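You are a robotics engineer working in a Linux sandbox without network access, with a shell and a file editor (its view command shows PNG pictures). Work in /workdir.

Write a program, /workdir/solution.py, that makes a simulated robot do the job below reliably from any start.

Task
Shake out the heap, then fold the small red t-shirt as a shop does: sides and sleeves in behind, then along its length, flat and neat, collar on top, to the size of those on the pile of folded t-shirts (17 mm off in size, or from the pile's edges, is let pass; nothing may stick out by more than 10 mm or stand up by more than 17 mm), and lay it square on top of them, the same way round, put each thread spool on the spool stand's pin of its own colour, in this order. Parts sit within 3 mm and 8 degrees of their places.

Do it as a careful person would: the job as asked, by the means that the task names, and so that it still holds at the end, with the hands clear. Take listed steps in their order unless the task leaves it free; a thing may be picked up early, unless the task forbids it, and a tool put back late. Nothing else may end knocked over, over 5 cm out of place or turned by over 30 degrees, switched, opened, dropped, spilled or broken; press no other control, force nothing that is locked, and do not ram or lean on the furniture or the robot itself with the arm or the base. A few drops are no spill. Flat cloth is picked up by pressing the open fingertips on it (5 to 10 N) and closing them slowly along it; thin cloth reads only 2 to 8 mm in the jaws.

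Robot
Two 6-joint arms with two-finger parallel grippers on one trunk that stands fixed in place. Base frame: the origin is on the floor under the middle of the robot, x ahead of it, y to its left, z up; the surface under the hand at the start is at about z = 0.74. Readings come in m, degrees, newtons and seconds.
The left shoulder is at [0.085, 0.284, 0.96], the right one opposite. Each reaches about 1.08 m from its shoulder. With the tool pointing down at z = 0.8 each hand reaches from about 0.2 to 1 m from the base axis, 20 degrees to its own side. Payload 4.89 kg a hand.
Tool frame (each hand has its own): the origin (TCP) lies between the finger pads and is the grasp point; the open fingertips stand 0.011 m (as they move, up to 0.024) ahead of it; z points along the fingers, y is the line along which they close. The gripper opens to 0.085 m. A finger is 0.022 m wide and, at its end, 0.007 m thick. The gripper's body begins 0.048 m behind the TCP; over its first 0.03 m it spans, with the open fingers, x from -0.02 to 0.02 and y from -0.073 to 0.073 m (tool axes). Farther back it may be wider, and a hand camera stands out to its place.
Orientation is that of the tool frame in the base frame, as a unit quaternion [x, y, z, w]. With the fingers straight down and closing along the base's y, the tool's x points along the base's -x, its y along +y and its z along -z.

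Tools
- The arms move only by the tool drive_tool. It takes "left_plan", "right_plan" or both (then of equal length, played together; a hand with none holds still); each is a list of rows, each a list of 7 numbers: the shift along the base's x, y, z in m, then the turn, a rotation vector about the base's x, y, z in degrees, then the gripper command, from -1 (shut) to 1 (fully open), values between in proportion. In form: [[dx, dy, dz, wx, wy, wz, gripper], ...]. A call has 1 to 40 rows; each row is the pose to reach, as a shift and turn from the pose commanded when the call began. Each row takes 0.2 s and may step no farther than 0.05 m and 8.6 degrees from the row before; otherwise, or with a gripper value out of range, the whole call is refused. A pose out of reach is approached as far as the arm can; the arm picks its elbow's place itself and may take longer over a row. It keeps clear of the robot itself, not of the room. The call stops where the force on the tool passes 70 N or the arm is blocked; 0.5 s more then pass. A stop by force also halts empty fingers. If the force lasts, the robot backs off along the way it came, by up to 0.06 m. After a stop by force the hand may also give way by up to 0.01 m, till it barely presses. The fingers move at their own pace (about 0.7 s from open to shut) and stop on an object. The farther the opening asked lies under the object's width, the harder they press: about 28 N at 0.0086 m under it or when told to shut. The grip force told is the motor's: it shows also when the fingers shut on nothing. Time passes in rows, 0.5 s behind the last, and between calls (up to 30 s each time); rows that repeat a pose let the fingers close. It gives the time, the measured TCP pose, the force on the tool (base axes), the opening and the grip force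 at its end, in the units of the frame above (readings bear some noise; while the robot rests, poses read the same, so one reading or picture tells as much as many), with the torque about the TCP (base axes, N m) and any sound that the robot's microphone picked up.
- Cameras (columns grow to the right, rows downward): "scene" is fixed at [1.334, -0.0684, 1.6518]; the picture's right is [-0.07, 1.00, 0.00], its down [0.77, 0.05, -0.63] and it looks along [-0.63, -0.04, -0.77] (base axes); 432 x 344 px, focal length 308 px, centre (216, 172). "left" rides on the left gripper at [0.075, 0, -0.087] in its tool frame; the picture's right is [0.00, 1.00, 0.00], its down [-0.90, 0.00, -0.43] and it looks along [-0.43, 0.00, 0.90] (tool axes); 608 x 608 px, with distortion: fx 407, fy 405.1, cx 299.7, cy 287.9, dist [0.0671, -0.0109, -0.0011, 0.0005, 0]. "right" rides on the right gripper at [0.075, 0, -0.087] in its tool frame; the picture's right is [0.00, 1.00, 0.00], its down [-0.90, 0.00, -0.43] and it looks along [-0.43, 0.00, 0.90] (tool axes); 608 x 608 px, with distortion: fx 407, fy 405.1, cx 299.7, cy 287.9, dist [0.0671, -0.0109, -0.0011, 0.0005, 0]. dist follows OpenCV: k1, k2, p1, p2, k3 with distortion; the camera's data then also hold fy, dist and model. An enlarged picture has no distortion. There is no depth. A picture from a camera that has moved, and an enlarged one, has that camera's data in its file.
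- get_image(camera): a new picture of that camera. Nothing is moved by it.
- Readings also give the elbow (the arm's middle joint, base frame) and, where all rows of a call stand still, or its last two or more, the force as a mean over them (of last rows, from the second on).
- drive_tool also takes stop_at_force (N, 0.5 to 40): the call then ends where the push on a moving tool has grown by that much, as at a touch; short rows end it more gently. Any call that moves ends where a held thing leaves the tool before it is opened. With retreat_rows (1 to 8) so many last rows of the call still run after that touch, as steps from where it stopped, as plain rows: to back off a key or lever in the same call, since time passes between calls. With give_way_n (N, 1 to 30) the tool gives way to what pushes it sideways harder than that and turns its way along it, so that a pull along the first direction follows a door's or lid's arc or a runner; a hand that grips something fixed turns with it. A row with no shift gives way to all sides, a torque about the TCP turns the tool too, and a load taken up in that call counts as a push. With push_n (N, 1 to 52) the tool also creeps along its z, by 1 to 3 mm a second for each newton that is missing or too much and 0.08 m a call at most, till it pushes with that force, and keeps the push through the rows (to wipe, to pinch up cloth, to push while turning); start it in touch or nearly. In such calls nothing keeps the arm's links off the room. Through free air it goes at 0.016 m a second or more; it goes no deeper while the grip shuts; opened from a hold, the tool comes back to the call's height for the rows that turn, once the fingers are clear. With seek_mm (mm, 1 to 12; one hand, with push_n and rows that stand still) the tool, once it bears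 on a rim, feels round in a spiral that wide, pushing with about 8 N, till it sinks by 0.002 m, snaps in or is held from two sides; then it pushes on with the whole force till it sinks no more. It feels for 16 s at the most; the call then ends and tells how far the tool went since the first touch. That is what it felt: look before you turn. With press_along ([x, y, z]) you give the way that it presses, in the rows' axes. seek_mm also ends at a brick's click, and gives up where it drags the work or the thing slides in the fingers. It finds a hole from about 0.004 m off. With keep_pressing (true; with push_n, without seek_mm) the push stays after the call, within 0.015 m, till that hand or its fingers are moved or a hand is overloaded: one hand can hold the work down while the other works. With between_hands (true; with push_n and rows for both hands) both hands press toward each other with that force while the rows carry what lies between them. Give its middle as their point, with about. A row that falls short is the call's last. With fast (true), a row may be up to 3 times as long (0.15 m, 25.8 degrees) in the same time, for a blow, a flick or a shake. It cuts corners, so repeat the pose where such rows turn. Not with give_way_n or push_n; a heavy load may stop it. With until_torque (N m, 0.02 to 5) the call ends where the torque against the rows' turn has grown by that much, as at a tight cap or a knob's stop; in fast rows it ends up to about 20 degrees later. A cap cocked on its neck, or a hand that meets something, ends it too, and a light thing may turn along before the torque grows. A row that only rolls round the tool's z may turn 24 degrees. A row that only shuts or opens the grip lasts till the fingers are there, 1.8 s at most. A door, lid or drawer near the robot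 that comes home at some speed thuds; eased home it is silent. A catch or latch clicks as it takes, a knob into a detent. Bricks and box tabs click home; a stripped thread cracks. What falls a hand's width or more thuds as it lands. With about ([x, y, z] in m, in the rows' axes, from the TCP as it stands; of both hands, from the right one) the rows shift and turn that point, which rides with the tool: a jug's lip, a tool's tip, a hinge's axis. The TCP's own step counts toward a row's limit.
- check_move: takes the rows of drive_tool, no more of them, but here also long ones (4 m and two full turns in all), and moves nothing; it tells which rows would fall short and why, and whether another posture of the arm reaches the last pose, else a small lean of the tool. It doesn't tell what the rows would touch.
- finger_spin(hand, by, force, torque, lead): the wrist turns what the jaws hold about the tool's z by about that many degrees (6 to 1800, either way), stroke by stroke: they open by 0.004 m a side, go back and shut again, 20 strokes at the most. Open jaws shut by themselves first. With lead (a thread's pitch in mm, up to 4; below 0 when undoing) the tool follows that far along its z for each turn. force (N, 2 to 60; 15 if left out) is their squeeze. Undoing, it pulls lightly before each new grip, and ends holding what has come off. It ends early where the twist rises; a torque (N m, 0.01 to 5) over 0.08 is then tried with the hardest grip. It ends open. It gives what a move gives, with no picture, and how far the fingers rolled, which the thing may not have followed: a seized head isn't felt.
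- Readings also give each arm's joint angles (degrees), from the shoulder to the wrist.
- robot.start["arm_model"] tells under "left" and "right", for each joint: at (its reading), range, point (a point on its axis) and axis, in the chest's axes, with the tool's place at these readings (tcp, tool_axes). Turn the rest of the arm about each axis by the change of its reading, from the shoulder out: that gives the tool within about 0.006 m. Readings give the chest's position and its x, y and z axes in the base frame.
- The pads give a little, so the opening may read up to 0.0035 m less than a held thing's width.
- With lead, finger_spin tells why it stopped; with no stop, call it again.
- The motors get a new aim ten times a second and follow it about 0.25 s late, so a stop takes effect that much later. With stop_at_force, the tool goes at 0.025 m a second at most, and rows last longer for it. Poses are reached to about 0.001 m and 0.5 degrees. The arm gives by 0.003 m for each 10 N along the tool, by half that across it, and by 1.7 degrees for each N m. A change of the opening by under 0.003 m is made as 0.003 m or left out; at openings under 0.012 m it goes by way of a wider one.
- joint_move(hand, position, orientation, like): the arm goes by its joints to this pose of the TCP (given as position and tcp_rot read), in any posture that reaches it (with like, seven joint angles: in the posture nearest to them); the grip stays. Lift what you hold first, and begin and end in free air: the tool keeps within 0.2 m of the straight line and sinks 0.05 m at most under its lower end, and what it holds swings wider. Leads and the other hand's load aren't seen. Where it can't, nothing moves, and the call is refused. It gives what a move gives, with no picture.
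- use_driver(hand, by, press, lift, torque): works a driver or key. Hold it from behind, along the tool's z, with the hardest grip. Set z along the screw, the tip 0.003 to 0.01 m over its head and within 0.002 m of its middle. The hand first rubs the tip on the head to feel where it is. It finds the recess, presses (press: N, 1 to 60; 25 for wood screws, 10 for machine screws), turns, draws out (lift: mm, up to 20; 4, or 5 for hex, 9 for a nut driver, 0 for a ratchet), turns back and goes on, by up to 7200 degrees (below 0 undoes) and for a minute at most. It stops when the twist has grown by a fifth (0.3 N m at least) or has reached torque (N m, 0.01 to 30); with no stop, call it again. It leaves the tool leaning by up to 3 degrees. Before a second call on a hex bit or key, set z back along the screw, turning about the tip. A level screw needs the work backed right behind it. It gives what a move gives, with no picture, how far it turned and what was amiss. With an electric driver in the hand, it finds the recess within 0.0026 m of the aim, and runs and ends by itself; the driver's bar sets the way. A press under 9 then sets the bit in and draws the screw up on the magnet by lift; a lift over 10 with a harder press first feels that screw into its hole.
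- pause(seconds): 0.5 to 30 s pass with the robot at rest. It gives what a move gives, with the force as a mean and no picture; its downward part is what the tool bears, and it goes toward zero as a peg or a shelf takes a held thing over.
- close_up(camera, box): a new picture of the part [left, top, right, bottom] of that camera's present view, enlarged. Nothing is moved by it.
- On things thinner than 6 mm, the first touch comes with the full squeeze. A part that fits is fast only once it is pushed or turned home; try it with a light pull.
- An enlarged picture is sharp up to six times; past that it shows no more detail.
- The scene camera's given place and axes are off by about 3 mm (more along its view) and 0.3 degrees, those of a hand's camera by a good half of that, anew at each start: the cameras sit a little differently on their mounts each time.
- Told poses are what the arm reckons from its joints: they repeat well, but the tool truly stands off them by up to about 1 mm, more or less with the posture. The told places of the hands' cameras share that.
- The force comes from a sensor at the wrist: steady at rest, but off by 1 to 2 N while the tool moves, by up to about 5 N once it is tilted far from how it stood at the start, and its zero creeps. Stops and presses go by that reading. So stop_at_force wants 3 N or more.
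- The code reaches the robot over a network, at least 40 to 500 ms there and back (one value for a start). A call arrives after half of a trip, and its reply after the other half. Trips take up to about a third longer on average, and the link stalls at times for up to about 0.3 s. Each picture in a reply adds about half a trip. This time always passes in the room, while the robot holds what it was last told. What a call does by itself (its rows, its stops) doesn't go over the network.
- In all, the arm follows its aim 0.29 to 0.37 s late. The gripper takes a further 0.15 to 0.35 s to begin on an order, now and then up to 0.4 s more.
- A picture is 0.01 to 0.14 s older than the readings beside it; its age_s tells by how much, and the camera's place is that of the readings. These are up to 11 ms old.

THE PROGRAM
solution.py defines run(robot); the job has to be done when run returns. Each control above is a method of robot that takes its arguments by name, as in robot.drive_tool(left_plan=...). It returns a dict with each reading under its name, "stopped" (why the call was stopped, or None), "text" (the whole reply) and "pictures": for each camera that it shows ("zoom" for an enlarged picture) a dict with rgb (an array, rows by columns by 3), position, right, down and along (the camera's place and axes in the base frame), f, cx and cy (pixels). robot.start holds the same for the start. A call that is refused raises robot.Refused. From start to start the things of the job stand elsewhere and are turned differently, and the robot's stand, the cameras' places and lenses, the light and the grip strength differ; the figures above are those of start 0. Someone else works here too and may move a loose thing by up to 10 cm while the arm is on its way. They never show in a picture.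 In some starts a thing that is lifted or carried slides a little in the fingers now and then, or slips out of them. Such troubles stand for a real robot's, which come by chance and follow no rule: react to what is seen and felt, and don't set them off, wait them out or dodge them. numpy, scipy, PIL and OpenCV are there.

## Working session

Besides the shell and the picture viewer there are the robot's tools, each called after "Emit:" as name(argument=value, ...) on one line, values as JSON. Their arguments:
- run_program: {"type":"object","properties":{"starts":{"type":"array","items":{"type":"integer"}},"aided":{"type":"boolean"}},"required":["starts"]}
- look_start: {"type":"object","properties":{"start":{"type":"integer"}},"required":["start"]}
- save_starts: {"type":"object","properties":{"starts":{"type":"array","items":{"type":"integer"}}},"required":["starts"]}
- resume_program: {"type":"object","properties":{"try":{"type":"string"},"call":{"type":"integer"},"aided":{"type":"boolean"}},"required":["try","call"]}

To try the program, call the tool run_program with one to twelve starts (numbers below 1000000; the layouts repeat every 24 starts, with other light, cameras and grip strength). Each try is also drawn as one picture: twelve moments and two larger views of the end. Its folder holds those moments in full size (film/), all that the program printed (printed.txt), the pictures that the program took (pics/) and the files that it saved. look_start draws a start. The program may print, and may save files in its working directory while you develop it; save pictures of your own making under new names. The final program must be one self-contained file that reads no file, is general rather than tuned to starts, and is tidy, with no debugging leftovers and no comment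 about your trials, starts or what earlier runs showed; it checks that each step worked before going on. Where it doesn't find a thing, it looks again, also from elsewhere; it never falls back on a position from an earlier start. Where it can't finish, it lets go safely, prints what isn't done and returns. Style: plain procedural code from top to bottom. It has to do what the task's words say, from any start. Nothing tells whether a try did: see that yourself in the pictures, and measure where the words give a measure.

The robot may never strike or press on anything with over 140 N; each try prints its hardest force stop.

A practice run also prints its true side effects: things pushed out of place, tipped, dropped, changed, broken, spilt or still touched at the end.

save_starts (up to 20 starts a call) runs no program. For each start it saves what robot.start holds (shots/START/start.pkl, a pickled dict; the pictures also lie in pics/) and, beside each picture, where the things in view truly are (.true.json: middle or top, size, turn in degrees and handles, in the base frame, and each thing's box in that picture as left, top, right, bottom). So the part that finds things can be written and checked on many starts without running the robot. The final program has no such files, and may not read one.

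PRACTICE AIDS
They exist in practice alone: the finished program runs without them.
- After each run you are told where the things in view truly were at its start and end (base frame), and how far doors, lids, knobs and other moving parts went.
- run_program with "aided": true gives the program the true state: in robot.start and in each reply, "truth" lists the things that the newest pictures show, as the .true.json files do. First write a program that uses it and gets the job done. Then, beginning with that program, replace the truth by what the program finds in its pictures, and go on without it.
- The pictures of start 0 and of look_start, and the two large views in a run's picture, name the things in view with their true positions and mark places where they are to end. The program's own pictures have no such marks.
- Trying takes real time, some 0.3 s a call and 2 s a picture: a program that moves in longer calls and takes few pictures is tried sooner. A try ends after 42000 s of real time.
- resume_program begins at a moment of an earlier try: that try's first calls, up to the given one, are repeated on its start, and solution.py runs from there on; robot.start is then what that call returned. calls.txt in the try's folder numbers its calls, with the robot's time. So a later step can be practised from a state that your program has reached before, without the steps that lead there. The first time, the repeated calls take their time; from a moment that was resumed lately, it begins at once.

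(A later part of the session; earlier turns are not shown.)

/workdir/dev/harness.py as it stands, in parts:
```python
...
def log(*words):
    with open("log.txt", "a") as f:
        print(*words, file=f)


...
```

Emit:
run_program(starts=[6,11,12,14,15,16,17,18,19,21,22,23], aided=true)

```text
start 6: the program ran to its end; ended at 611 s after 264 calls; force stops 0; side effects: none; picture: runs/021_start6/film.png
truly, at the start (base frame, m): small red t-shirt middle [0.943, -0.499, 0.772], its own corners (two of the hem, then the upper outer ends) [[0.864, -0.505, 0.741], [0.936, -0.495, 0.741], [0.994, -0.596, 0.741], [0.886, -0.423, 0.741]], the middle of its top edge [1.027, -0.52, 0.745], 20% lying open; red thread spool middle [0.461, 0.191, 0.752], turned 87.0 degrees; orange thread spool middle [0.658, 0.131, 0.752], turned -173.0 degrees; yellow thread spool middle [0.573, 0.296, 0.767], turned 90.0 degrees; green thread spool middle [0.543, 0.167, 0.767], turned 170.0 degrees; blue thread spool middle [0.529, 0.257, 0.767], turned 102.0 degrees; purple thread spool middle [0.611, 0.311, 0.767], turned -93.0 degrees; black thread spool middle [0.573, 0.24, 0.767], turned 90.0 degrees; grey sewing board middle [0.655, 0.24, 0.744], turned -90.0 degrees; spool stand middle [0.747, 0.24, 0.77], turned -90.0 degrees
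truly, at the end (base frame, m): small red t-shirt middle [0.624, -0.464, 0.793], its own corners (two of the hem, then the upper outer ends) [[0.723, -0.454, 0.79], [0.729, -0.567, 0.79], [0.628, -0.418, 0.79], [0.646, -0.526, 0.792]], the middle of its top edge [0.731, -0.46, 0.783], 28% lying open; red thread spool middle [0.708, 0.293, 0.781], turned -3.0 degrees; orange thread spool middle [0.707, 0.24, 0.781], turned -78.0 degrees; yellow thread spool middle [0.708, 0.186, 0.781], turned 90.0 degrees; green thread spool middle [0.747, 0.267, 0.781], turned 171.0 degrees; blue thread spool middle [0.747, 0.213, 0.781], turned 105.0 degrees; purple thread spool middle [0.788, 0.294, 0.781], turned -93.0 degrees; black thread spool middle [0.787, 0.185, 0.781], turned 109.0 degrees; grey sewing board middle [0.655, 0.24, 0.744], turned -90.0 degrees; spool stand middle [0.747, 0.24, 0.77], turned -90.0 degrees; folded t-shirt middle [0.639, -0.467, 0.771], turned -96.0 degrees; folded t-shirt middle [0.649, -0.469, 0.75], turned -99.0 degrees
Done.

start 11: the program ran to its end; ended at 543 s after 242 calls; force stops 0; side effects: none; picture: runs/021_start11/film.png
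truly, at the start (base frame, m): small red t-shirt middle [1.0, -0.393, 0.772], its own corners (two of the hem, then the upper outer ends) [[0.926, -0.42, 0.741], [0.993, -0.391, 0.741], [1.076, -0.473, 0.741], [0.926, -0.335, 0.741]], the middle of its top edge [1.087, -0.391, 0.745], 21% lying open; red thread spool middle [0.568, 0.34, 0.767], turned 90.0 degrees; orange thread spool middle [0.657, 0.226, 0.752], turned -178.0 degrees; yellow thread spool middle [0.623, 0.396, 0.767], turned 90.0 degrees; green thread spool middle [0.568, 0.284, 0.767], turned 90.0 degrees; blue thread spool middle [0.545, 0.388, 0.767], turned 173.0 degrees; purple thread spool middle [0.681, 0.412, 0.767], turned 26.0 degrees; black thread spool middle [0.623, 0.34, 0.767], turned 90.0 degrees; grey sewing board middle [0.705, 0.34, 0.744], turned -90.0 degrees; spool stand middle [0.797, 0.34, 0.77], turned -90.0 degrees; folded t-shirt middle [0.65, -0.409, 0.771], turned -92.0 degrees; folded t-shirt middle [0.66, -0.408, 0.75], turned -95.0 degrees
truly, at the end (base frame, m): small red t-shirt middle [0.639, -0.411, 0.795], its own corners (two of the hem, then the upper outer ends) [[0.717, -0.396, 0.788], [0.733, -0.439, 0.787], [0.658, -0.349, 0.79], [0.669, -0.483, 0.801]], the middle of its top edge [0.762, -0.422, 0.783], 27% lying open; red thread spool middle [0.757, 0.394, 0.781], turned 90.0 degrees; orange thread spool middle [0.756, 0.341, 0.781], turned 73.0 degrees; yellow thread spool middle [0.757, 0.286, 0.781], turned 90.0 degrees; green thread spool middle [0.797, 0.367, 0.781], turned 96.0 degrees; blue thread spool middle [0.797, 0.314, 0.781], turned -179.0 degrees; purple thread spool middle [0.837, 0.394, 0.781], turned 27.0 degrees; black thread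 spool middle [0.837, 0.286, 0.781], turned 90.0 degrees; grey sewing board middle [0.705, 0.34, 0.744], turned -90.0 degrees; spool stand middle [0.797, 0.34, 0.77], turned -90.0 degrees; folded t-shirt middle [0.65, -0.409, 0.771], turned -92.0 degrees; folded t-shirt middle [0.66, -0.408, 0.75], turned -95.0 degrees
Done.

start 12: the program ran to its end; ended at 642 s after 286 calls; force stops 0; side effects: none; picture: runs/021_start12/film.png
truly, at the start (base frame, m): small red t-shirt middle [0.983, -0.452, 0.772], its own corners (two of the hem, then the upper outer ends) [[0.905, -0.466, 0.741], [0.976, -0.45, 0.741], [1.043, -0.545, 0.741], [0.92, -0.382, 0.741]], the middle of its top edge [1.069, -0.466, 0.745], 21% lying open; red thread spool middle [0.518, 0.24, 0.767], turned 90.0 degrees; orange thread spool middle [0.63, 0.123, 0.752], turned -171.0 degrees; yellow thread spool middle [0.573, 0.296, 0.767], turned 90.0 degrees; green thread spool middle [0.489, 0.128, 0.752], turned 162.0 degrees; blue thread spool middle [0.518, 0.296, 0.767], turned 90.0 degrees; purple thread spool middle [0.613, 0.359, 0.752], turned -172.0 degrees; black thread spool middle [0.573, 0.24, 0.767], turned 90.0 degrees; grey sewing board middle [0.655, 0.24, 0.744], turned -90.0 degrees; spool stand middle [0.747, 0.24, 0.77], turned -90.0 degrees; folded t-shirt middle [0.627, -0.501, 0.771], turned -96.0 degrees; folded t-shirt middle [0.637, -0.504, 0.75], turned -98.0 degrees
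truly, at the end (base frame, m): small red t-shirt middle [0.615, -0.499, 0.794], its own corners (two of the hem, then the upper outer ends) [[0.737, -0.448, 0.793], [0.718, -0.538, 0.786], [0.622, -0.446, 0.792], [0.633, -0.569, 0.801]], the middle of its top edge [0.724, -0.507, 0.785], 26% lying open; red thread spool middle [0.707, 0.293, 0.781], turned 90.0 degrees; orange thread spool middle [0.707, 0.24, 0.781], turned -74.0 degrees; yellow thread spool middle [0.708, 0.186, 0.781], turned 90.0 degrees; green thread spool middle [0.747, 0.267, 0.781], turned 30.0 degrees; blue thread spool middle [0.747, 0.213, 0.781], turned 90.0 degrees; purple thread spool middle [0.787, 0.294, 0.781], turned 139.0 degrees; black thread spool middle [0.787, 0.186, 0.781], turned 109.0 degrees; grey sewing board middle [0.655, 0.24, 0.744], turned -90.0 degrees; spool stand middle [0.747, 0.24, 0.77], turned -90.0 degrees; folded t-shirt middle [0.627, -0.501, 0.771], turned -96.0 degrees; folded t-shirt middle [0.637, -0.504, 0.75], turned -98.0 degrees
Done.

start 14: the program ran to its end; ended at 491 s after 227 calls; force stops 0; side effects: none; picture: runs/021_start14/film.png
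truly, at the start (base frame, m): small red t-shirt middle [0.919, -0.44, 0.772], its own corners (two of the hem, then the upper outer ends) [[0.841, -0.427, 0.741], [0.913, -0.435, 0.741], [0.946, -0.547, 0.741], [0.882, -0.353, 0.741]], the middle of its top edge [0.996, -0.48, 0.745], 20% lying open; red thread spool middle [0.468, 0.29, 0.767], turned 90.0 degrees; orange thread spool middle [0.639, 0.177, 0.758], turned -144.0 degrees; yellow thread spool middle [0.514, 0.373, 0.767], turned -163.0 degrees; green thread spool middle [0.476, 0.175, 0.752], turned 2.0 degrees; blue thread spool middle [0.465, 0.372, 0.767], turned -82.0 degrees; purple thread spool middle [0.577, 0.346, 0.767], turned 90.0 degrees; black thread spool middle [0.523, 0.29, 0.767], turned 90.0 degrees; spool stand middle [0.697, 0.29, 0.77], turned -90.0 degrees; grey sewing board middle [0.605, 0.29, 0.744], turned -90.0 degrees
truly, at the end (base frame, m): small red t-shirt middle [0.53, -0.47, 0.794], its own corners (two of the hem, then the upper outer ends) [[0.627, -0.414, 0.787], [0.641, -0.488, 0.791], [0.53, -0.41, 0.792], [0.566, -0.522, 0.798]], the middle of its top edge [0.631, -0.461, 0.783], 27% lying open; red thread spool middle [0.657, 0.344, 0.781], turned 90.0 degrees; orange thread spool middle [0.658, 0.29, 0.781], turned -144.0 degrees; yellow thread spool middle [0.657, 0.237, 0.781], turned -164.0 degrees; green thread spool middle [0.698, 0.317, 0.781], turned -72.0 degrees; blue thread spool middle [0.697, 0.263, 0.781], turned -82.0 degrees; purple thread spool middle [0.737, 0.344, 0.781], turned 90.0 degrees; black thread spool middle [0.737, 0.236, 0.781], turned 90.0 degrees; grey sewing board middle [0.605, 0.29, 0.744], turned -90.0 degrees; spool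 stand middle [0.697, 0.29, 0.77], turned -90.0 degrees; folded t-shirt middle [0.546, -0.468, 0.771], turned -83.0 degrees; folded t-shirt middle [0.557, -0.458, 0.75], turned -85.0 degrees
Done.

start 15: the program ran to its end; ended at 521 s after 227 calls; force stops 0; side effects: none; picture: runs/021_start15/film.png
truly, at the start (base frame, m): small red t-shirt middle [1.02, -0.431, 0.772], its own corners (two of the hem, then the upper outer ends) [[0.941, -0.419, 0.741], [1.014, -0.427, 0.741], [1.048, -0.538, 0.741], [0.982, -0.345, 0.741]], the middle of its top edge [1.097, -0.471, 0.745], 21% lying open; red thread spool middle [0.526, 0.217, 0.758], turned 36.0 degrees; orange thread spool middle [0.721, 0.171, 0.758], turned 58.0 degrees; yellow thread spool middle [0.623, 0.346, 0.767], turned 90.0 degrees; green thread spool middle [0.587, 0.221, 0.767], turned 129.0 degrees; blue thread spool middle [0.509, 0.399, 0.752], turned -128.0 degrees; purple thread spool middle [0.677, 0.346, 0.767], turned 90.0 degrees; black thread spool middle [0.623, 0.29, 0.767], turned 90.0 degrees; grey sewing board middle [0.705, 0.29, 0.744], turned -90.0 degrees; spool stand middle [0.797, 0.29, 0.77], turned -90.0 degrees; folded t-shirt middle [0.689, -0.467, 0.771], turned -113.0 degrees
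truly, at the end (base frame, m): small red t-shirt middle [0.682, -0.462, 0.794], its own corners (two of the hem, then the upper outer ends) [[0.793, -0.47, 0.789], [0.768, -0.528, 0.791], [0.727, -0.404, 0.794], [0.684, -0.499, 0.804]], the middle of its top edge [0.781, -0.512, 0.783], 26% lying open; red thread spool middle [0.757, 0.344, 0.781], turned 36.0 degrees; orange thread spool middle [0.757, 0.289, 0.781], turned 60.0 degrees; yellow thread spool middle [0.756, 0.237, 0.781], turned 90.0 degrees; green thread spool middle [0.797, 0.316, 0.781], turned 130.0 degrees; blue thread spool middle [0.796, 0.262, 0.781], turned 144.0 degrees; purple thread spool middle [0.837, 0.345, 0.781], turned 90.0 degrees; black thread spool middle [0.836, 0.236, 0.781], turned 90.0 degrees; grey sewing board middle [0.705, 0.29, 0.744], turned -90.0 degrees; spool stand middle [0.797, 0.29, 0.77], turned -90.0 degrees; folded t-shirt middle [0.689, -0.467, 0.771], turned -113.0 degrees; folded t-shirt middle [0.698, -0.462, 0.75], turned -115.0 degrees
Done.

start 16: the program ran to its end; ended at 594 s after 243 calls; force stops 0; side effects: none; picture: runs/021_start16/film.png
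truly, at the start (base frame, m): small red t-shirt middle [1.001, -0.394, 0.772], its own corners (two of the hem, then the upper outer ends) [[0.93, -0.428, 0.741], [0.994, -0.394, 0.741], [1.084, -0.467, 0.741], [0.921, -0.344, 0.741]], the middle of its top edge [1.087, -0.384, 0.745], 20% lying open; red thread spool middle [0.583, 0.262, 0.767], turned -76.0 degrees; orange thread spool middle [0.689, 0.235, 0.767], turned 177.0 degrees; yellow thread spool middle [0.623, 0.346, 0.767], turned 90.0 degrees; green thread spool middle [0.614, 0.177, 0.752], turned 6.0 degrees; blue thread spool middle [0.511, 0.372, 0.752], turned -79.0 degrees; purple thread spool middle [0.677, 0.346, 0.767], turned 90.0 degrees; black thread spool middle [0.635, 0.257, 0.767], turned -14.0 degrees; grey sewing board middle [0.705, 0.29, 0.744], turned -90.0 degrees; spool stand middle [0.797, 0.29, 0.77], turned -90.0 degrees; folded t-shirt middle [0.646, -0.43, 0.771], turned -106.0 degrees; folded t-shirt middle [0.656, -0.429, 0.75], turned -108.0 degrees
truly, at the end (base frame, m): small red t-shirt middle [0.631, -0.424, 0.795], its own corners (two of the hem, then the upper outer ends) [[0.739, -0.396, 0.786], [0.71, -0.487, 0.785], [0.656, -0.37, 0.795], [0.638, -0.486, 0.806]], the middle of its top edge [0.749, -0.447, 0.783], 26% lying open; red thread spool middle [0.756, 0.344, 0.781], turned -75.0 degrees; orange thread spool middle [0.757, 0.291, 0.781], turned 180.0 degrees; yellow thread spool middle [0.757, 0.237, 0.781], turned 73.0 degrees; green thread spool middle [0.797, 0.318, 0.781], turned -180.0 degrees; blue thread spool middle [0.797, 0.264, 0.781], turned 0.0 degrees; purple thread spool middle [0.836, 0.344, 0.781], turned 90.0 degrees; black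 thread spool middle [0.837, 0.237, 0.781], turned -13.0 degrees; grey sewing board middle [0.705, 0.29, 0.744], turned -90.0 degrees; spool stand middle [0.797, 0.29, 0.77], turned -90.0 degrees; folded t-shirt middle [0.644, -0.431, 0.771], turned -105.0 degrees; folded t-shirt middle [0.656, -0.429, 0.75], turned -108.0 degrees
Done.

start 17: the program ran to its end; ended at 479 s after 211 calls; force stops 0; side effects: none; picture: runs/021_start17/film.png
truly, at the start (base frame, m): small red t-shirt middle [0.778, -0.371, 0.772], its own corners (two of the hem, then the upper outer ends) [[0.7, -0.387, 0.741], [0.77, -0.369, 0.741], [0.841, -0.462, 0.741], [0.712, -0.303, 0.741]], the middle of its top edge [0.864, -0.382, 0.745], 20% lying open; red thread spool middle [0.368, 0.39, 0.767], turned 90.0 degrees; orange thread spool middle [0.558, 0.269, 0.758], turned -118.0 degrees; yellow thread spool middle [0.412, 0.463, 0.767], turned -152.0 degrees; green thread spool middle [0.327, 0.311, 0.758], turned 102.0 degrees; blue thread spool middle [0.368, 0.446, 0.767], turned 90.0 degrees; purple thread spool middle [0.477, 0.446, 0.767], turned 90.0 degrees; black thread spool middle [0.432, 0.364, 0.767], turned -131.0 degrees; grey sewing board middle [0.505, 0.39, 0.744], turned -90.0 degrees; spool stand middle [0.597, 0.39, 0.77], turned -90.0 degrees; folded t-shirt middle [0.486, -0.348, 0.771], turned -89.0 degrees
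truly, at the end (base frame, m): small red t-shirt middle [0.476, -0.344, 0.795], its own corners (two of the hem, then the upper outer ends) [[0.577, -0.325, 0.786], [0.574, -0.379, 0.789], [0.492, -0.287, 0.794], [0.511, -0.396, 0.797]], the middle of its top edge [0.584, -0.342, 0.783], 26% lying open; red thread spool middle [0.557, 0.444, 0.781], turned 90.0 degrees; orange thread spool middle [0.557, 0.389, 0.781], turned -118.0 degrees; yellow thread spool middle [0.557, 0.336, 0.781], turned -151.0 degrees; green thread spool middle [0.597, 0.416, 0.781], turned 12.0 degrees; blue thread spool middle [0.597, 0.363, 0.781], turned 90.0 degrees; purple thread spool middle [0.637, 0.444, 0.781], turned 90.0 degrees; black thread spool middle [0.637, 0.336, 0.781], turned -132.0 degrees; folded t-shirt middle [0.486, -0.348, 0.771], turned -89.0 degrees; grey sewing board middle [0.505, 0.39, 0.744], turned -90.0 degrees; spool stand middle [0.597, 0.39, 0.77], turned -90.0 degrees; folded t-shirt middle [0.496, -0.344, 0.75], turned -91.0 degrees
Done.

start 18: the program ran to its end; ended at 481 s after 235 calls; force stops 0; side effects: none; picture: runs/021_start18/film.png
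truly, at the start (base frame, m): small red t-shirt middle [0.974, -0.488, 0.772], its own corners (two of the hem, then the upper outer ends) [[0.895, -0.495, 0.741], [0.967, -0.484, 0.741], [1.027, -0.584, 0.741], [0.915, -0.413, 0.741]], the middle of its top edge [1.058, -0.507, 0.745], 20% lying open; red thread spool middle [0.507, 0.252, 0.767], turned 68.0 degrees; orange thread spool middle [0.627, 0.216, 0.767], turned 62.0 degrees; yellow thread spool middle [0.573, 0.296, 0.767], turned 90.0 degrees; green thread spool middle [0.518, 0.184, 0.767], turned 90.0 degrees; blue thread spool middle [0.458, 0.322, 0.752], turned -95.0 degrees; purple thread spool middle [0.623, 0.323, 0.767], turned -128.0 degrees; black thread spool middle [0.573, 0.24, 0.767], turned 90.0 degrees; grey sewing board middle [0.655, 0.24, 0.744], turned -90.0 degrees; spool stand middle [0.747, 0.24, 0.77], turned -90.0 degrees
truly, at the end (base frame, m): small red t-shirt middle [0.607, -0.482, 0.793], its own corners (two of the hem, then the upper outer ends) [[0.702, -0.378, 0.783], [0.737, -0.556, 0.772], [0.611, -0.433, 0.795], [0.639, -0.541, 0.791]], the middle of its top edge [0.711, -0.446, 0.786], 29% lying open; red thread spool middle [0.707, 0.294, 0.781], turned 57.0 degrees; orange thread spool middle [0.707, 0.24, 0.781], turned 63.0 degrees; yellow thread spool middle [0.707, 0.186, 0.781], turned 90.0 degrees; green thread spool middle [0.747, 0.267, 0.781], turned 90.0 degrees; blue thread spool middle [0.747, 0.213, 0.781], turned 142.0 degrees; purple thread spool middle [0.787, 0.294, 0.781], turned -128.0 degrees; black thread spool middle [0.787, 0.186, 0.781], turned 90.0 degrees; grey sewing board middle [0.655, 0.24, 0.744], turned -90.0 degrees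; spool stand middle [0.747, 0.24, 0.77], turned -90.0 degrees; folded t-shirt middle [0.613, -0.484, 0.771], turned -84.0 degrees; folded t-shirt middle [0.625, -0.476, 0.75], turned -87.0 degrees
Done.

start 19: the program ran to its end; ended at 911 s after 319 calls; force stops 0; side effects: none; picture: runs/021_start19/film.png
truly, at the start (base frame, m): small red t-shirt middle [0.946, -0.458, 0.772], its own corners (two of the hem, then the upper outer ends) [[0.869, -0.475, 0.741], [0.939, -0.456, 0.741], [1.011, -0.548, 0.741], [0.88, -0.391, 0.741]], the middle of its top edge [1.033, -0.468, 0.745], 20% lying open; red thread spool middle [0.518, 0.24, 0.767], turned 90.0 degrees; orange thread spool middle [0.655, 0.133, 0.752], turned -3.0 degrees; yellow thread spool middle [0.559, 0.302, 0.767], turned -124.0 degrees; green thread spool middle [0.534, 0.166, 0.767], turned -165.0 degrees; blue thread spool middle [0.503, 0.292, 0.767], turned -85.0 degrees; purple thread spool middle [0.627, 0.296, 0.767], turned 90.0 degrees; black thread spool middle [0.61, 0.213, 0.767], turned 71.0 degrees; grey sewing board middle [0.655, 0.24, 0.744], turned -90.0 degrees; spool stand middle [0.747, 0.24, 0.77], turned -90.0 degrees; folded t-shirt middle [0.615, -0.47, 0.771], turned -90.0 degrees; folded t-shirt middle [0.625, -0.467, 0.75], turned -93.0 degrees
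truly, at the end (base frame, m): small red t-shirt middle [0.664, -0.139, 0.751], its own corners (two of the hem, then the upper outer ends) [[0.457, -0.021, 0.742], [0.462, -0.25, 0.744], [0.806, -0.26, 0.747], [0.696, -0.028, 0.741]], the middle of its top edge [0.722, -0.143, 0.742], 71% lying open; red thread spool middle [0.518, 0.24, 0.767], turned 90.0 degrees; orange thread spool middle [0.655, 0.133, 0.752], turned -3.0 degrees; yellow thread spool middle [0.559, 0.302, 0.767], turned -124.0 degrees; green thread spool middle [0.534, 0.166, 0.767], turned -165.0 degrees; blue thread spool middle [0.503, 0.292, 0.767], turned -85.0 degrees; purple thread spool middle [0.627, 0.296, 0.767], turned 90.0 degrees; black thread spool middle [0.61, 0.213, 0.767], turned 71.0 degrees; folded t-shirt middle [0.615, -0.47, 0.771], turned -90.0 degrees; grey sewing board middle [0.655, 0.24, 0.744], turned -90.0 degrees; folded t-shirt middle [0.625, -0.467, 0.75], turned -93.0 degrees; spool stand middle [0.747, 0.24, 0.77], turned -90.0 degrees
Not done: the red shirt folded on the pile, the spools on their pins (the shirt could not be spread out).

start 21: the program ran to its end; ended at 578 s after 272 calls; force stops 0; side effects: none; picture: runs/021_start21/film.png
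truly, at the start (base frame, m): small red t-shirt middle [0.98, -0.375, 0.772], its own corners (two of the hem, then the upper outer ends) [[0.904, -0.353, 0.741], [0.975, -0.369, 0.741], [0.994, -0.484, 0.741], [0.954, -0.284, 0.741]], the middle of its top edge [1.052, -0.424, 0.745], 20% lying open; red thread spool middle [0.518, 0.34, 0.767], turned 90.0 degrees; orange thread spool middle [0.645, 0.221, 0.758], turned 79.0 degrees; yellow thread spool middle [0.58, 0.451, 0.752], turned -175.0 degrees; green thread spool middle [0.512, 0.231, 0.752], turned -3.0 degrees; blue thread spool middle [0.492, 0.391, 0.767], turned -11.0 degrees; purple thread spool middle [0.625, 0.423, 0.767], turned -84.0 degrees; black thread spool middle [0.573, 0.34, 0.767], turned 90.0 degrees; grey sewing board middle [0.655, 0.34, 0.744], turned -90.0 degrees; spool stand middle [0.747, 0.34, 0.77], turned -90.0 degrees; folded t-shirt middle [0.602, -0.411, 0.771], turned -77.0 degrees; folded t-shirt middle [0.612, -0.399, 0.75], turned -79.0 degrees
truly, at the end (base frame, m): small red t-shirt middle [0.595, -0.41, 0.796], its own corners (two of the hem, then the upper outer ends) [[0.688, -0.345, 0.788], [0.722, -0.411, 0.78], [0.587, -0.357, 0.795], [0.632, -0.462, 0.798]], the middle of its top edge [0.699, -0.379, 0.79], 25% lying open; red thread spool middle [0.707, 0.394, 0.781], turned 90.0 degrees; orange thread spool middle [0.707, 0.34, 0.781], turned 78.0 degrees; yellow thread spool middle [0.707, 0.286, 0.781], turned -144.0 degrees; green thread spool middle [0.747, 0.367, 0.781], turned -1.0 degrees; blue thread spool middle [0.747, 0.313, 0.781], turned -10.0 degrees; purple thread spool middle [0.787, 0.394, 0.781], turned -83.0 degrees; black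 thread spool middle [0.787, 0.286, 0.781], turned 90.0 degrees; grey sewing board middle [0.655, 0.34, 0.744], turned -90.0 degrees; spool stand middle [0.747, 0.34, 0.77], turned -90.0 degrees; folded t-shirt middle [0.601, -0.412, 0.771], turned -76.0 degrees; folded t-shirt middle [0.612, -0.399, 0.75], turned -79.0 degrees
Done.

start 22: the program ran to its end; ended at 555 s after 239 calls; force stops 0; side effects: none; picture: runs/021_start22/film.png
truly, at the start (base frame, m): small red t-shirt middle [0.971, -0.36, 0.772], its own corners (two of the hem, then the upper outer ends) [[0.894, -0.343, 0.741], [0.966, -0.355, 0.741], [0.992, -0.468, 0.741], [0.94, -0.271, 0.741]], the middle of its top edge [1.046, -0.404, 0.745], 21% lying open; red thread spool middle [0.518, 0.34, 0.767], turned 90.0 degrees; orange thread spool middle [0.648, 0.301, 0.767], turned -137.0 degrees; yellow thread spool middle [0.57, 0.415, 0.767], turned 15.0 degrees; green thread spool middle [0.533, 0.271, 0.767], turned 170.0 degrees; blue thread spool middle [0.482, 0.442, 0.752], turned 39.0 degrees; purple thread spool middle [0.631, 0.423, 0.767], turned -158.0 degrees; black thread spool middle [0.598, 0.336, 0.767], turned -125.0 degrees; grey sewing board middle [0.655, 0.34, 0.744], turned -90.0 degrees; spool stand middle [0.747, 0.34, 0.77], turned -90.0 degrees; folded t-shirt middle [0.585, -0.403, 0.771], turned -85.0 degrees; folded t-shirt middle [0.597, -0.395, 0.75], turned -87.0 degrees
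truly, at the end (base frame, m): small red t-shirt middle [0.577, -0.401, 0.794], its own corners (two of the hem, then the upper outer ends) [[0.683, -0.338, 0.786], [0.703, -0.478, 0.769], [0.573, -0.349, 0.794], [0.596, -0.437, 0.79]], the middle of its top edge [0.688, -0.393, 0.783], 28% lying open; red thread spool middle [0.708, 0.395, 0.781], turned 90.0 degrees; orange thread spool middle [0.707, 0.339, 0.781], turned -139.0 degrees; yellow thread spool middle [0.707, 0.286, 0.781], turned 14.0 degrees; green thread spool middle [0.747, 0.366, 0.781], turned 171.0 degrees; blue thread spool middle [0.747, 0.313, 0.781], turned -34.0 degrees; purple thread spool middle [0.787, 0.393, 0.781], turned -157.0 degrees; black thread spool middle [0.787, 0.285, 0.781], turned -125.0 degrees; grey sewing board middle [0.655, 0.34, 0.744], turned -90.0 degrees; spool stand middle [0.747, 0.34, 0.77], turned -90.0 degrees; folded t-shirt middle [0.585, -0.403, 0.771], turned -85.0 degrees; folded t-shirt middle [0.597, -0.395, 0.75], turned -87.0 degrees
Done.

start 23: the program ran to its end; ended at 929 s after 359 calls; force stops 0; side effects: none; picture: runs/021_start23/film.png
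truly, at the start (base frame, m): small red t-shirt middle [0.815, -0.32, 0.772], its own corners (two of the hem, then the upper outer ends) [[0.736, -0.323, 0.741], [0.809, -0.316, 0.741], [0.862, -0.42, 0.741], [0.762, -0.242, 0.741]], the middle of its top edge [0.899, -0.344, 0.745], 21% lying open; red thread spool middle [0.342, 0.384, 0.767], turned 179.0 degrees; orange thread spool middle [0.432, 0.261, 0.758], turned -168.0 degrees; yellow thread spool middle [0.423, 0.446, 0.767], turned 90.0 degrees; green thread spool middle [0.362, 0.31, 0.767], turned 7.0 degrees; blue thread spool middle [0.346, 0.446, 0.767], turned 119.0 degrees; purple thread spool middle [0.501, 0.451, 0.767], turned -118.0 degrees; black thread spool middle [0.413, 0.359, 0.767], turned -105.0 degrees; spool stand middle [0.597, 0.39, 0.77], turned -90.0 degrees; grey sewing board middle [0.505, 0.39, 0.744], turned -90.0 degrees; folded t-shirt middle [0.51, -0.337, 0.771], turned -107.0 degrees
truly, at the end (base frame, m): small red t-shirt middle [0.522, -0.014, 0.749], its own corners (two of the hem, then the upper outer ends) [[0.395, 0.135, 0.747], [0.386, -0.16, 0.756], [0.658, -0.181, 0.75], [0.653, 0.15, 0.753]], the middle of its top edge [0.614, -0.011, 0.742], 68% lying open; red thread spool middle [0.342, 0.384, 0.767], turned 179.0 degrees; orange thread spool middle [0.432, 0.261, 0.758], turned -168.0 degrees; yellow thread spool middle [0.423, 0.446, 0.767], turned 90.0 degrees; green thread spool middle [0.362, 0.31, 0.767], turned 7.0 degrees; blue thread spool middle [0.346, 0.446, 0.767], turned 119.0 degrees; purple thread spool middle [0.501, 0.451, 0.767], turned -118.0 degrees; black thread spool middle [0.413, 0.359, 0.767], turned -105.0 degrees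; grey sewing board middle [0.505, 0.39, 0.744], turned -90.0 degrees; folded t-shirt middle [0.51, -0.337, 0.771], turned -107.0 degrees; spool stand middle [0.597, 0.39, 0.77], turned -90.0 degrees; folded t-shirt middle [0.52, -0.336, 0.75], turned -109.0 degrees
truly, parts that move: white pizza box left lid wing turns from 90 (shut) to 0 (open) degrees: 0 at the start, 0 to 0 on the way, 0 at the end; white pizza box left front ear turns from 90 (shut) to 0 (open) degrees: -0 at the start, -0 to -0 on the way, -0 at the end
Not done: the red shirt folded on the pile, the spools on their pins (the shirt could not be spread out).
```

```bash
cd /workdir; cat > dev/sum.sh <<'E'
cd /workdir; for d in $(ls -d runs/$1_* | sort -t t -k3 -n); do echo "== ${d#*start} $(grep -E '^(packet|SPOILED|PUSH)' $d/log.txt | sed -E 's/ +/ /g; s/the shirt //' | cut -c1-60 | head -${2:-8} | tr '\n' '|')"; grep -E "^RESULT" $d/log.txt | sed -E 's/ +/ /g' | sed -n '1p;$p' | cut -c8-; grep "^TRUE" $d/log.txt | tail -1; done
E
sh dev/sum.sh 021; python3 dev/grid.py 021 Zlast 4 470 0.9
```

```text
== 6 packet [ 0.2254 0.1852 -0.8072 0.0405]|PUSH [0.0127 0.0007] -90|PUSH [0.0124 0.0008] -90|PUSH [0.0124 0.0006] -90|
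off [ -7.3 -6. -11.4] size [246. 204.] over [3, 8, 0, 12] creases 157 print 0.0069
off [-3.6 -4.2 -2.6] size [233. 192.] over [3, 9, 1, 12] creases 102 print 0.0068
TRUE top 31 neck (93, 15) corners [(-108, 89), (-100, -88), (101, -92), (101, 80)] hem [(85, 20), (101, -92)]
== 11 packet [ 0.2159 0.1775 -3.0869 0.0365]|
off [-0.1 -5.5 -1.6] size [232. 171.] over [9, 8, -7, 0] creases 0 print 0.0067
off [ 3.2 -4.7 -0.7] size [235. 169.] over [13, 6, -8, 0] creases 0 print 0.0069
TRUE top 31 neck (114, -10) corners [(-106, -87), (-102, 80), (111, -80), (116, 68)] hem [(68, 15), (85, -28)]
== 12 packet [ 0.2251 0.1861 -2.4929 0.0396]|
off [ 0.6 -1.8 -4.3] size [228. 185.] over [5, 1, 0, -1] creases 0 print 0.0061
off [-0.9 -0.8 -4.1] size [225. 183.] over [3, 2, -1, -1] creases 7 print 0.0062
TRUE top 31 neck (99, 3) corners [(-109, -83), (-104, 87), (97, -77), (103, 83)] hem [(107, 63), (96, -29)]
== 14 packet [ 0.2236 0.1825 -0.8021 0.0386]|
off [-1.8 -0.5 1.1] size [225. 178.] over [4, 7, -2, 2] creases 2 print 0.0063
off [-0.7 -0.3 2.9] size [228. 180.] over [3, 7, 0, 3] creases 6 print 0.0065
TRUE top 31 neck (87, -6) corners [(-113, 83), (-106, -90), (85, 85), (102, -70)] hem [(90, 41), (93, -34)]
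== 15 packet [ 0.2261 0.1775 -1.2585 0.038 ]|
off [-0.5 4.6 3.6] size [228. 181.] over [1, 2, -1, -5] creases 0 print 0.007
off [1. 4.8 4.3] size [232. 181.] over [4, 5, -2, -3] creases 0 print 0.0071
TRUE top 31 neck (104, -9) corners [(-103, -85), (-98, 87), (100, 77), (107, -78)] hem [(99, 34), (97, -29)]
== 16 packet [0.2233 0.1797 1.2326 0.0374]|
off [-2.8 2.6 3. ] size [227. 179.] over [4, 7, 2, -3] creases 0 print 0.0072
off [1. 3.5 4.6] size [235. 178.] over [9, 7, 2, -3] creases 0 print 0.0072
TRUE top 32 neck (107, 8) corners [(-113, 82), (-102, -87), (99, 86), (112, -60)] hem [(85, 55), (78, -40)]
== 17 packet [ 0.2261 0.1809 -0.905 0.0389]|
off [ 0.6 1.8 -1.7] size [222. 184.] over [1, 0, 4, -1] creases 0 print 0.0062
off [ 0.6 2.2 -1.6] size [222. 183.] over [1, 1, 3, -2] creases 0 print 0.0065
TRUE top 35 neck (99, 2) corners [(-105, 80), (-99, -84), (97, 91), (98, -78)] hem [(93, 19), (88, -35)]
== 18 packet [ 0.22 0.189 -0.0022 0.0401]|
off [ 4.6 2.7 -5.5] size [241. 205.] over [9, 5, 9, 13] creases 217 print 0.0065
off [ 3.8 4.7 -5.7] size [239. 208.] over [11, 6, 12, 14] creases 200 print 0.0064
TRUE top 30 neck (103, 27) corners [(-107, 81), (-84, -90), (96, 102), (121, -94)] hem [(102, 96), (116, -85)]
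== 19 SPOILED a side of is folded badly|SPOILED in spread slipped out of the fingers|
== 21 packet [ 0.2264 0.1848 -0.3535 0.0398]|PUSH [ 0.0134 -0.062 ] 0|PUSH [ 0.0092 -0.0613] 0|PUSH [ 0.0085 -0.0608] 0|
off [ 7.1 -0.9 -1.5] size [229. 183.] over [12, -4, -2, 0] creases 0 print 0.0052
off [ 6.2 -0.1 -0.2] size [223. 181.] over [8, -4, 0, 0] creases 0 print 0.0055
TRUE top 32 neck (104, 7) corners [(-103, 82), (-90, -87), (99, 88), (105, -70)] hem [(102, 43), (118, -30)]
== 22 packet [ 0.2232 0.1869 -0.7218 0.0396]|PUSH [0.0101 0.0007] -90|PUSH [0.0091 0.0006] -90|PUSH [0.0089 0.0008] -90|
off [ 6. -0.6 -6.2] size [228. 194.] over [6, -2, 1, 9] creases 160 print 0.0062
off [ 4.7 -0.1 -7.3] size [234. 194.] over [7, 3, 1, 9] creases 125 print 0.0067
TRUE top 31 neck (104, -2) corners [(-103, -80), (-97, 90), (101, 83), (117, -90)] hem [(105, 54), (110, -88)]
== 23 packet [ 0.2281 0.1886 -0.7239 0.0399]|SPOILED does not lie smoothly on the pile|
off [ 4.8 -6.4 -12.4] size [238. 197.] over [14, 5, -3, 11] creases 615 print 0.0055
off [ 6.4 -8.6 -3.3] size [231. 184.] over [15, -1, -3, 11] creases 642 print 0.0053
TRUE top 46 neck (98, -5) corners [(-81, -84), (-65, 87), (93, -101), (126, 67)] hem [(121, 60), (110, -46)]
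```

View /workdir/view/m.png

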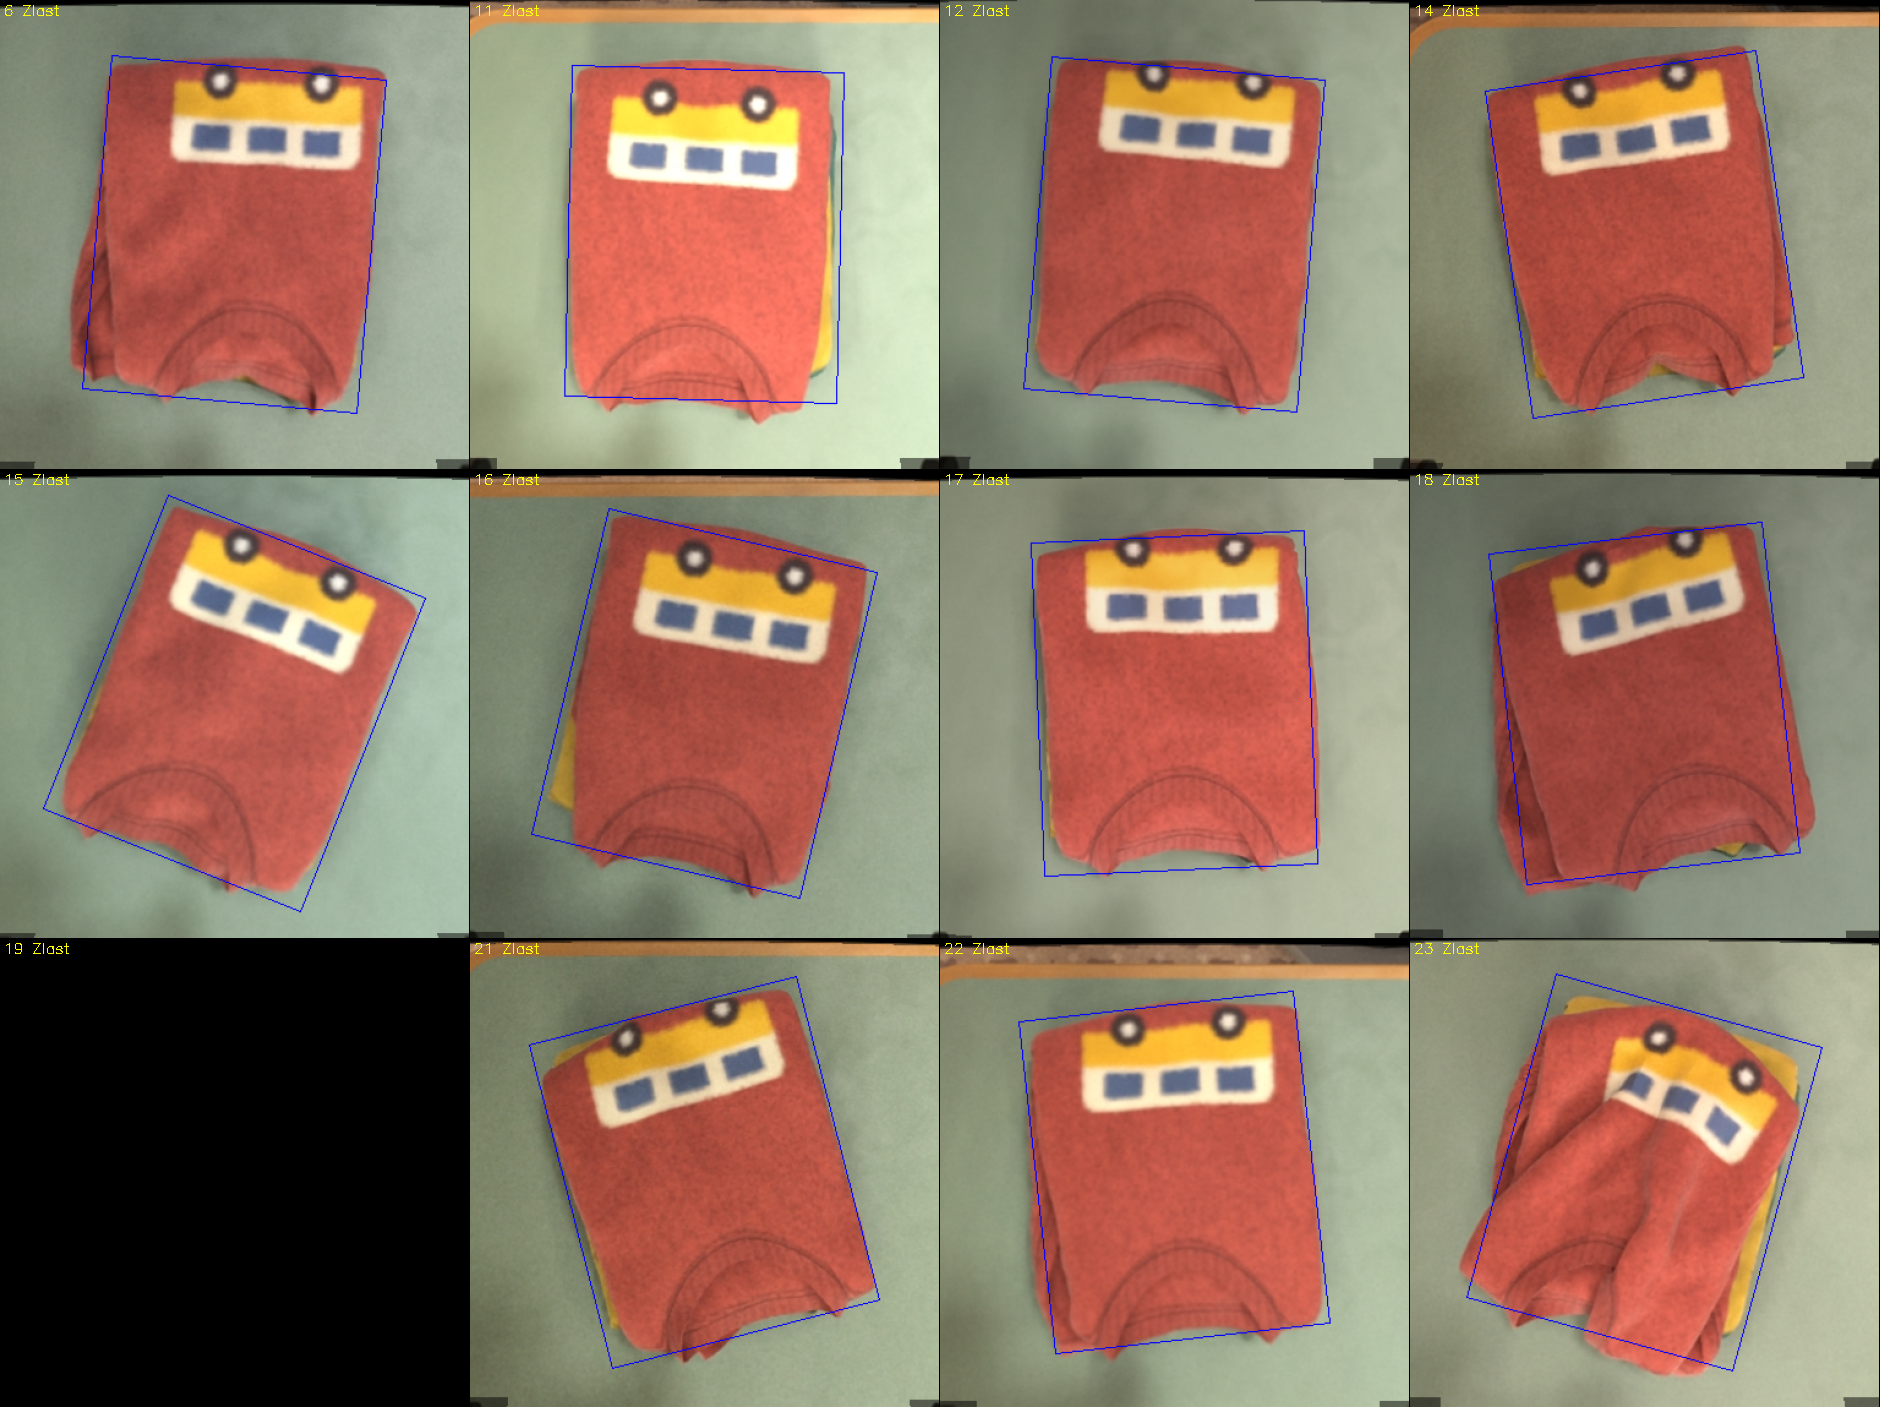

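```bash
cd /workdir; python3 dev/grid.py 021 "7spots1,8one,Astrip,s*packet,s*hanging" 5 330 0.8 6,18,22,23,12; for s in 6 18 22 23 12 19; do echo $s $(grep -E "^(strip\?|shape left)" runs/021_start$s/log.txt | sed -E 's/collar.*//; s/ +/ /g' | head -4); done
```

```text
6 shape left [0.4445 0.3245 3.5438 2.1208 0.1491] strip? [0.4491 0.2334 0.2522 0.1053] strip? [0.441 0.2435 0.2522 0.1101] strip? [0.444 0.1829 0.1798 0.0787]
18 shape left [0.4445 0.325 1.8907 2.1521 0.1496] strip? [0.4512 0.2383 0.2525 0.108 ] strip? [0.4469 0.2468 0.2525 0.1119] strip? [0.4532 0.1772 0.1799 0.0775]
22 shape left [ 0.4397 0.324 -0.4312 -2.0168 0.1479] strip? [0.4454 0.2349 0.2519 0.1069] strip? [0.4408 0.2419 0.2519 0.1106] strip? [0.451 0.1831 0.1799 0.0782]
23 shape left [0.4418 0.3276 4.8401 4.7378 0.1498] strip? [0.4461 0.239 0.2539 0.108 ] strip? [0.4437 0.2455 0.2539 0.1114] strip? [0.4468 0.1854 0.1801 0.0799]
12 shape left [ 0.4407 0.3225 -1.6275 -1.5401 0.1488] strip? [0.449 0.24 0.2507 0.1083] strip? [0.4453 0.2461 0.2507 0.1106] strip? [0.4473 0.1776 0.1788 0.0762]
19 shape left [0.4217 0.3268 5.1534 5.3319 0.1449] strip? [0.4275 0.2387 0.2531 0.1041] strip? [0.4104 0.2433 0.2531 0.1042]
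```

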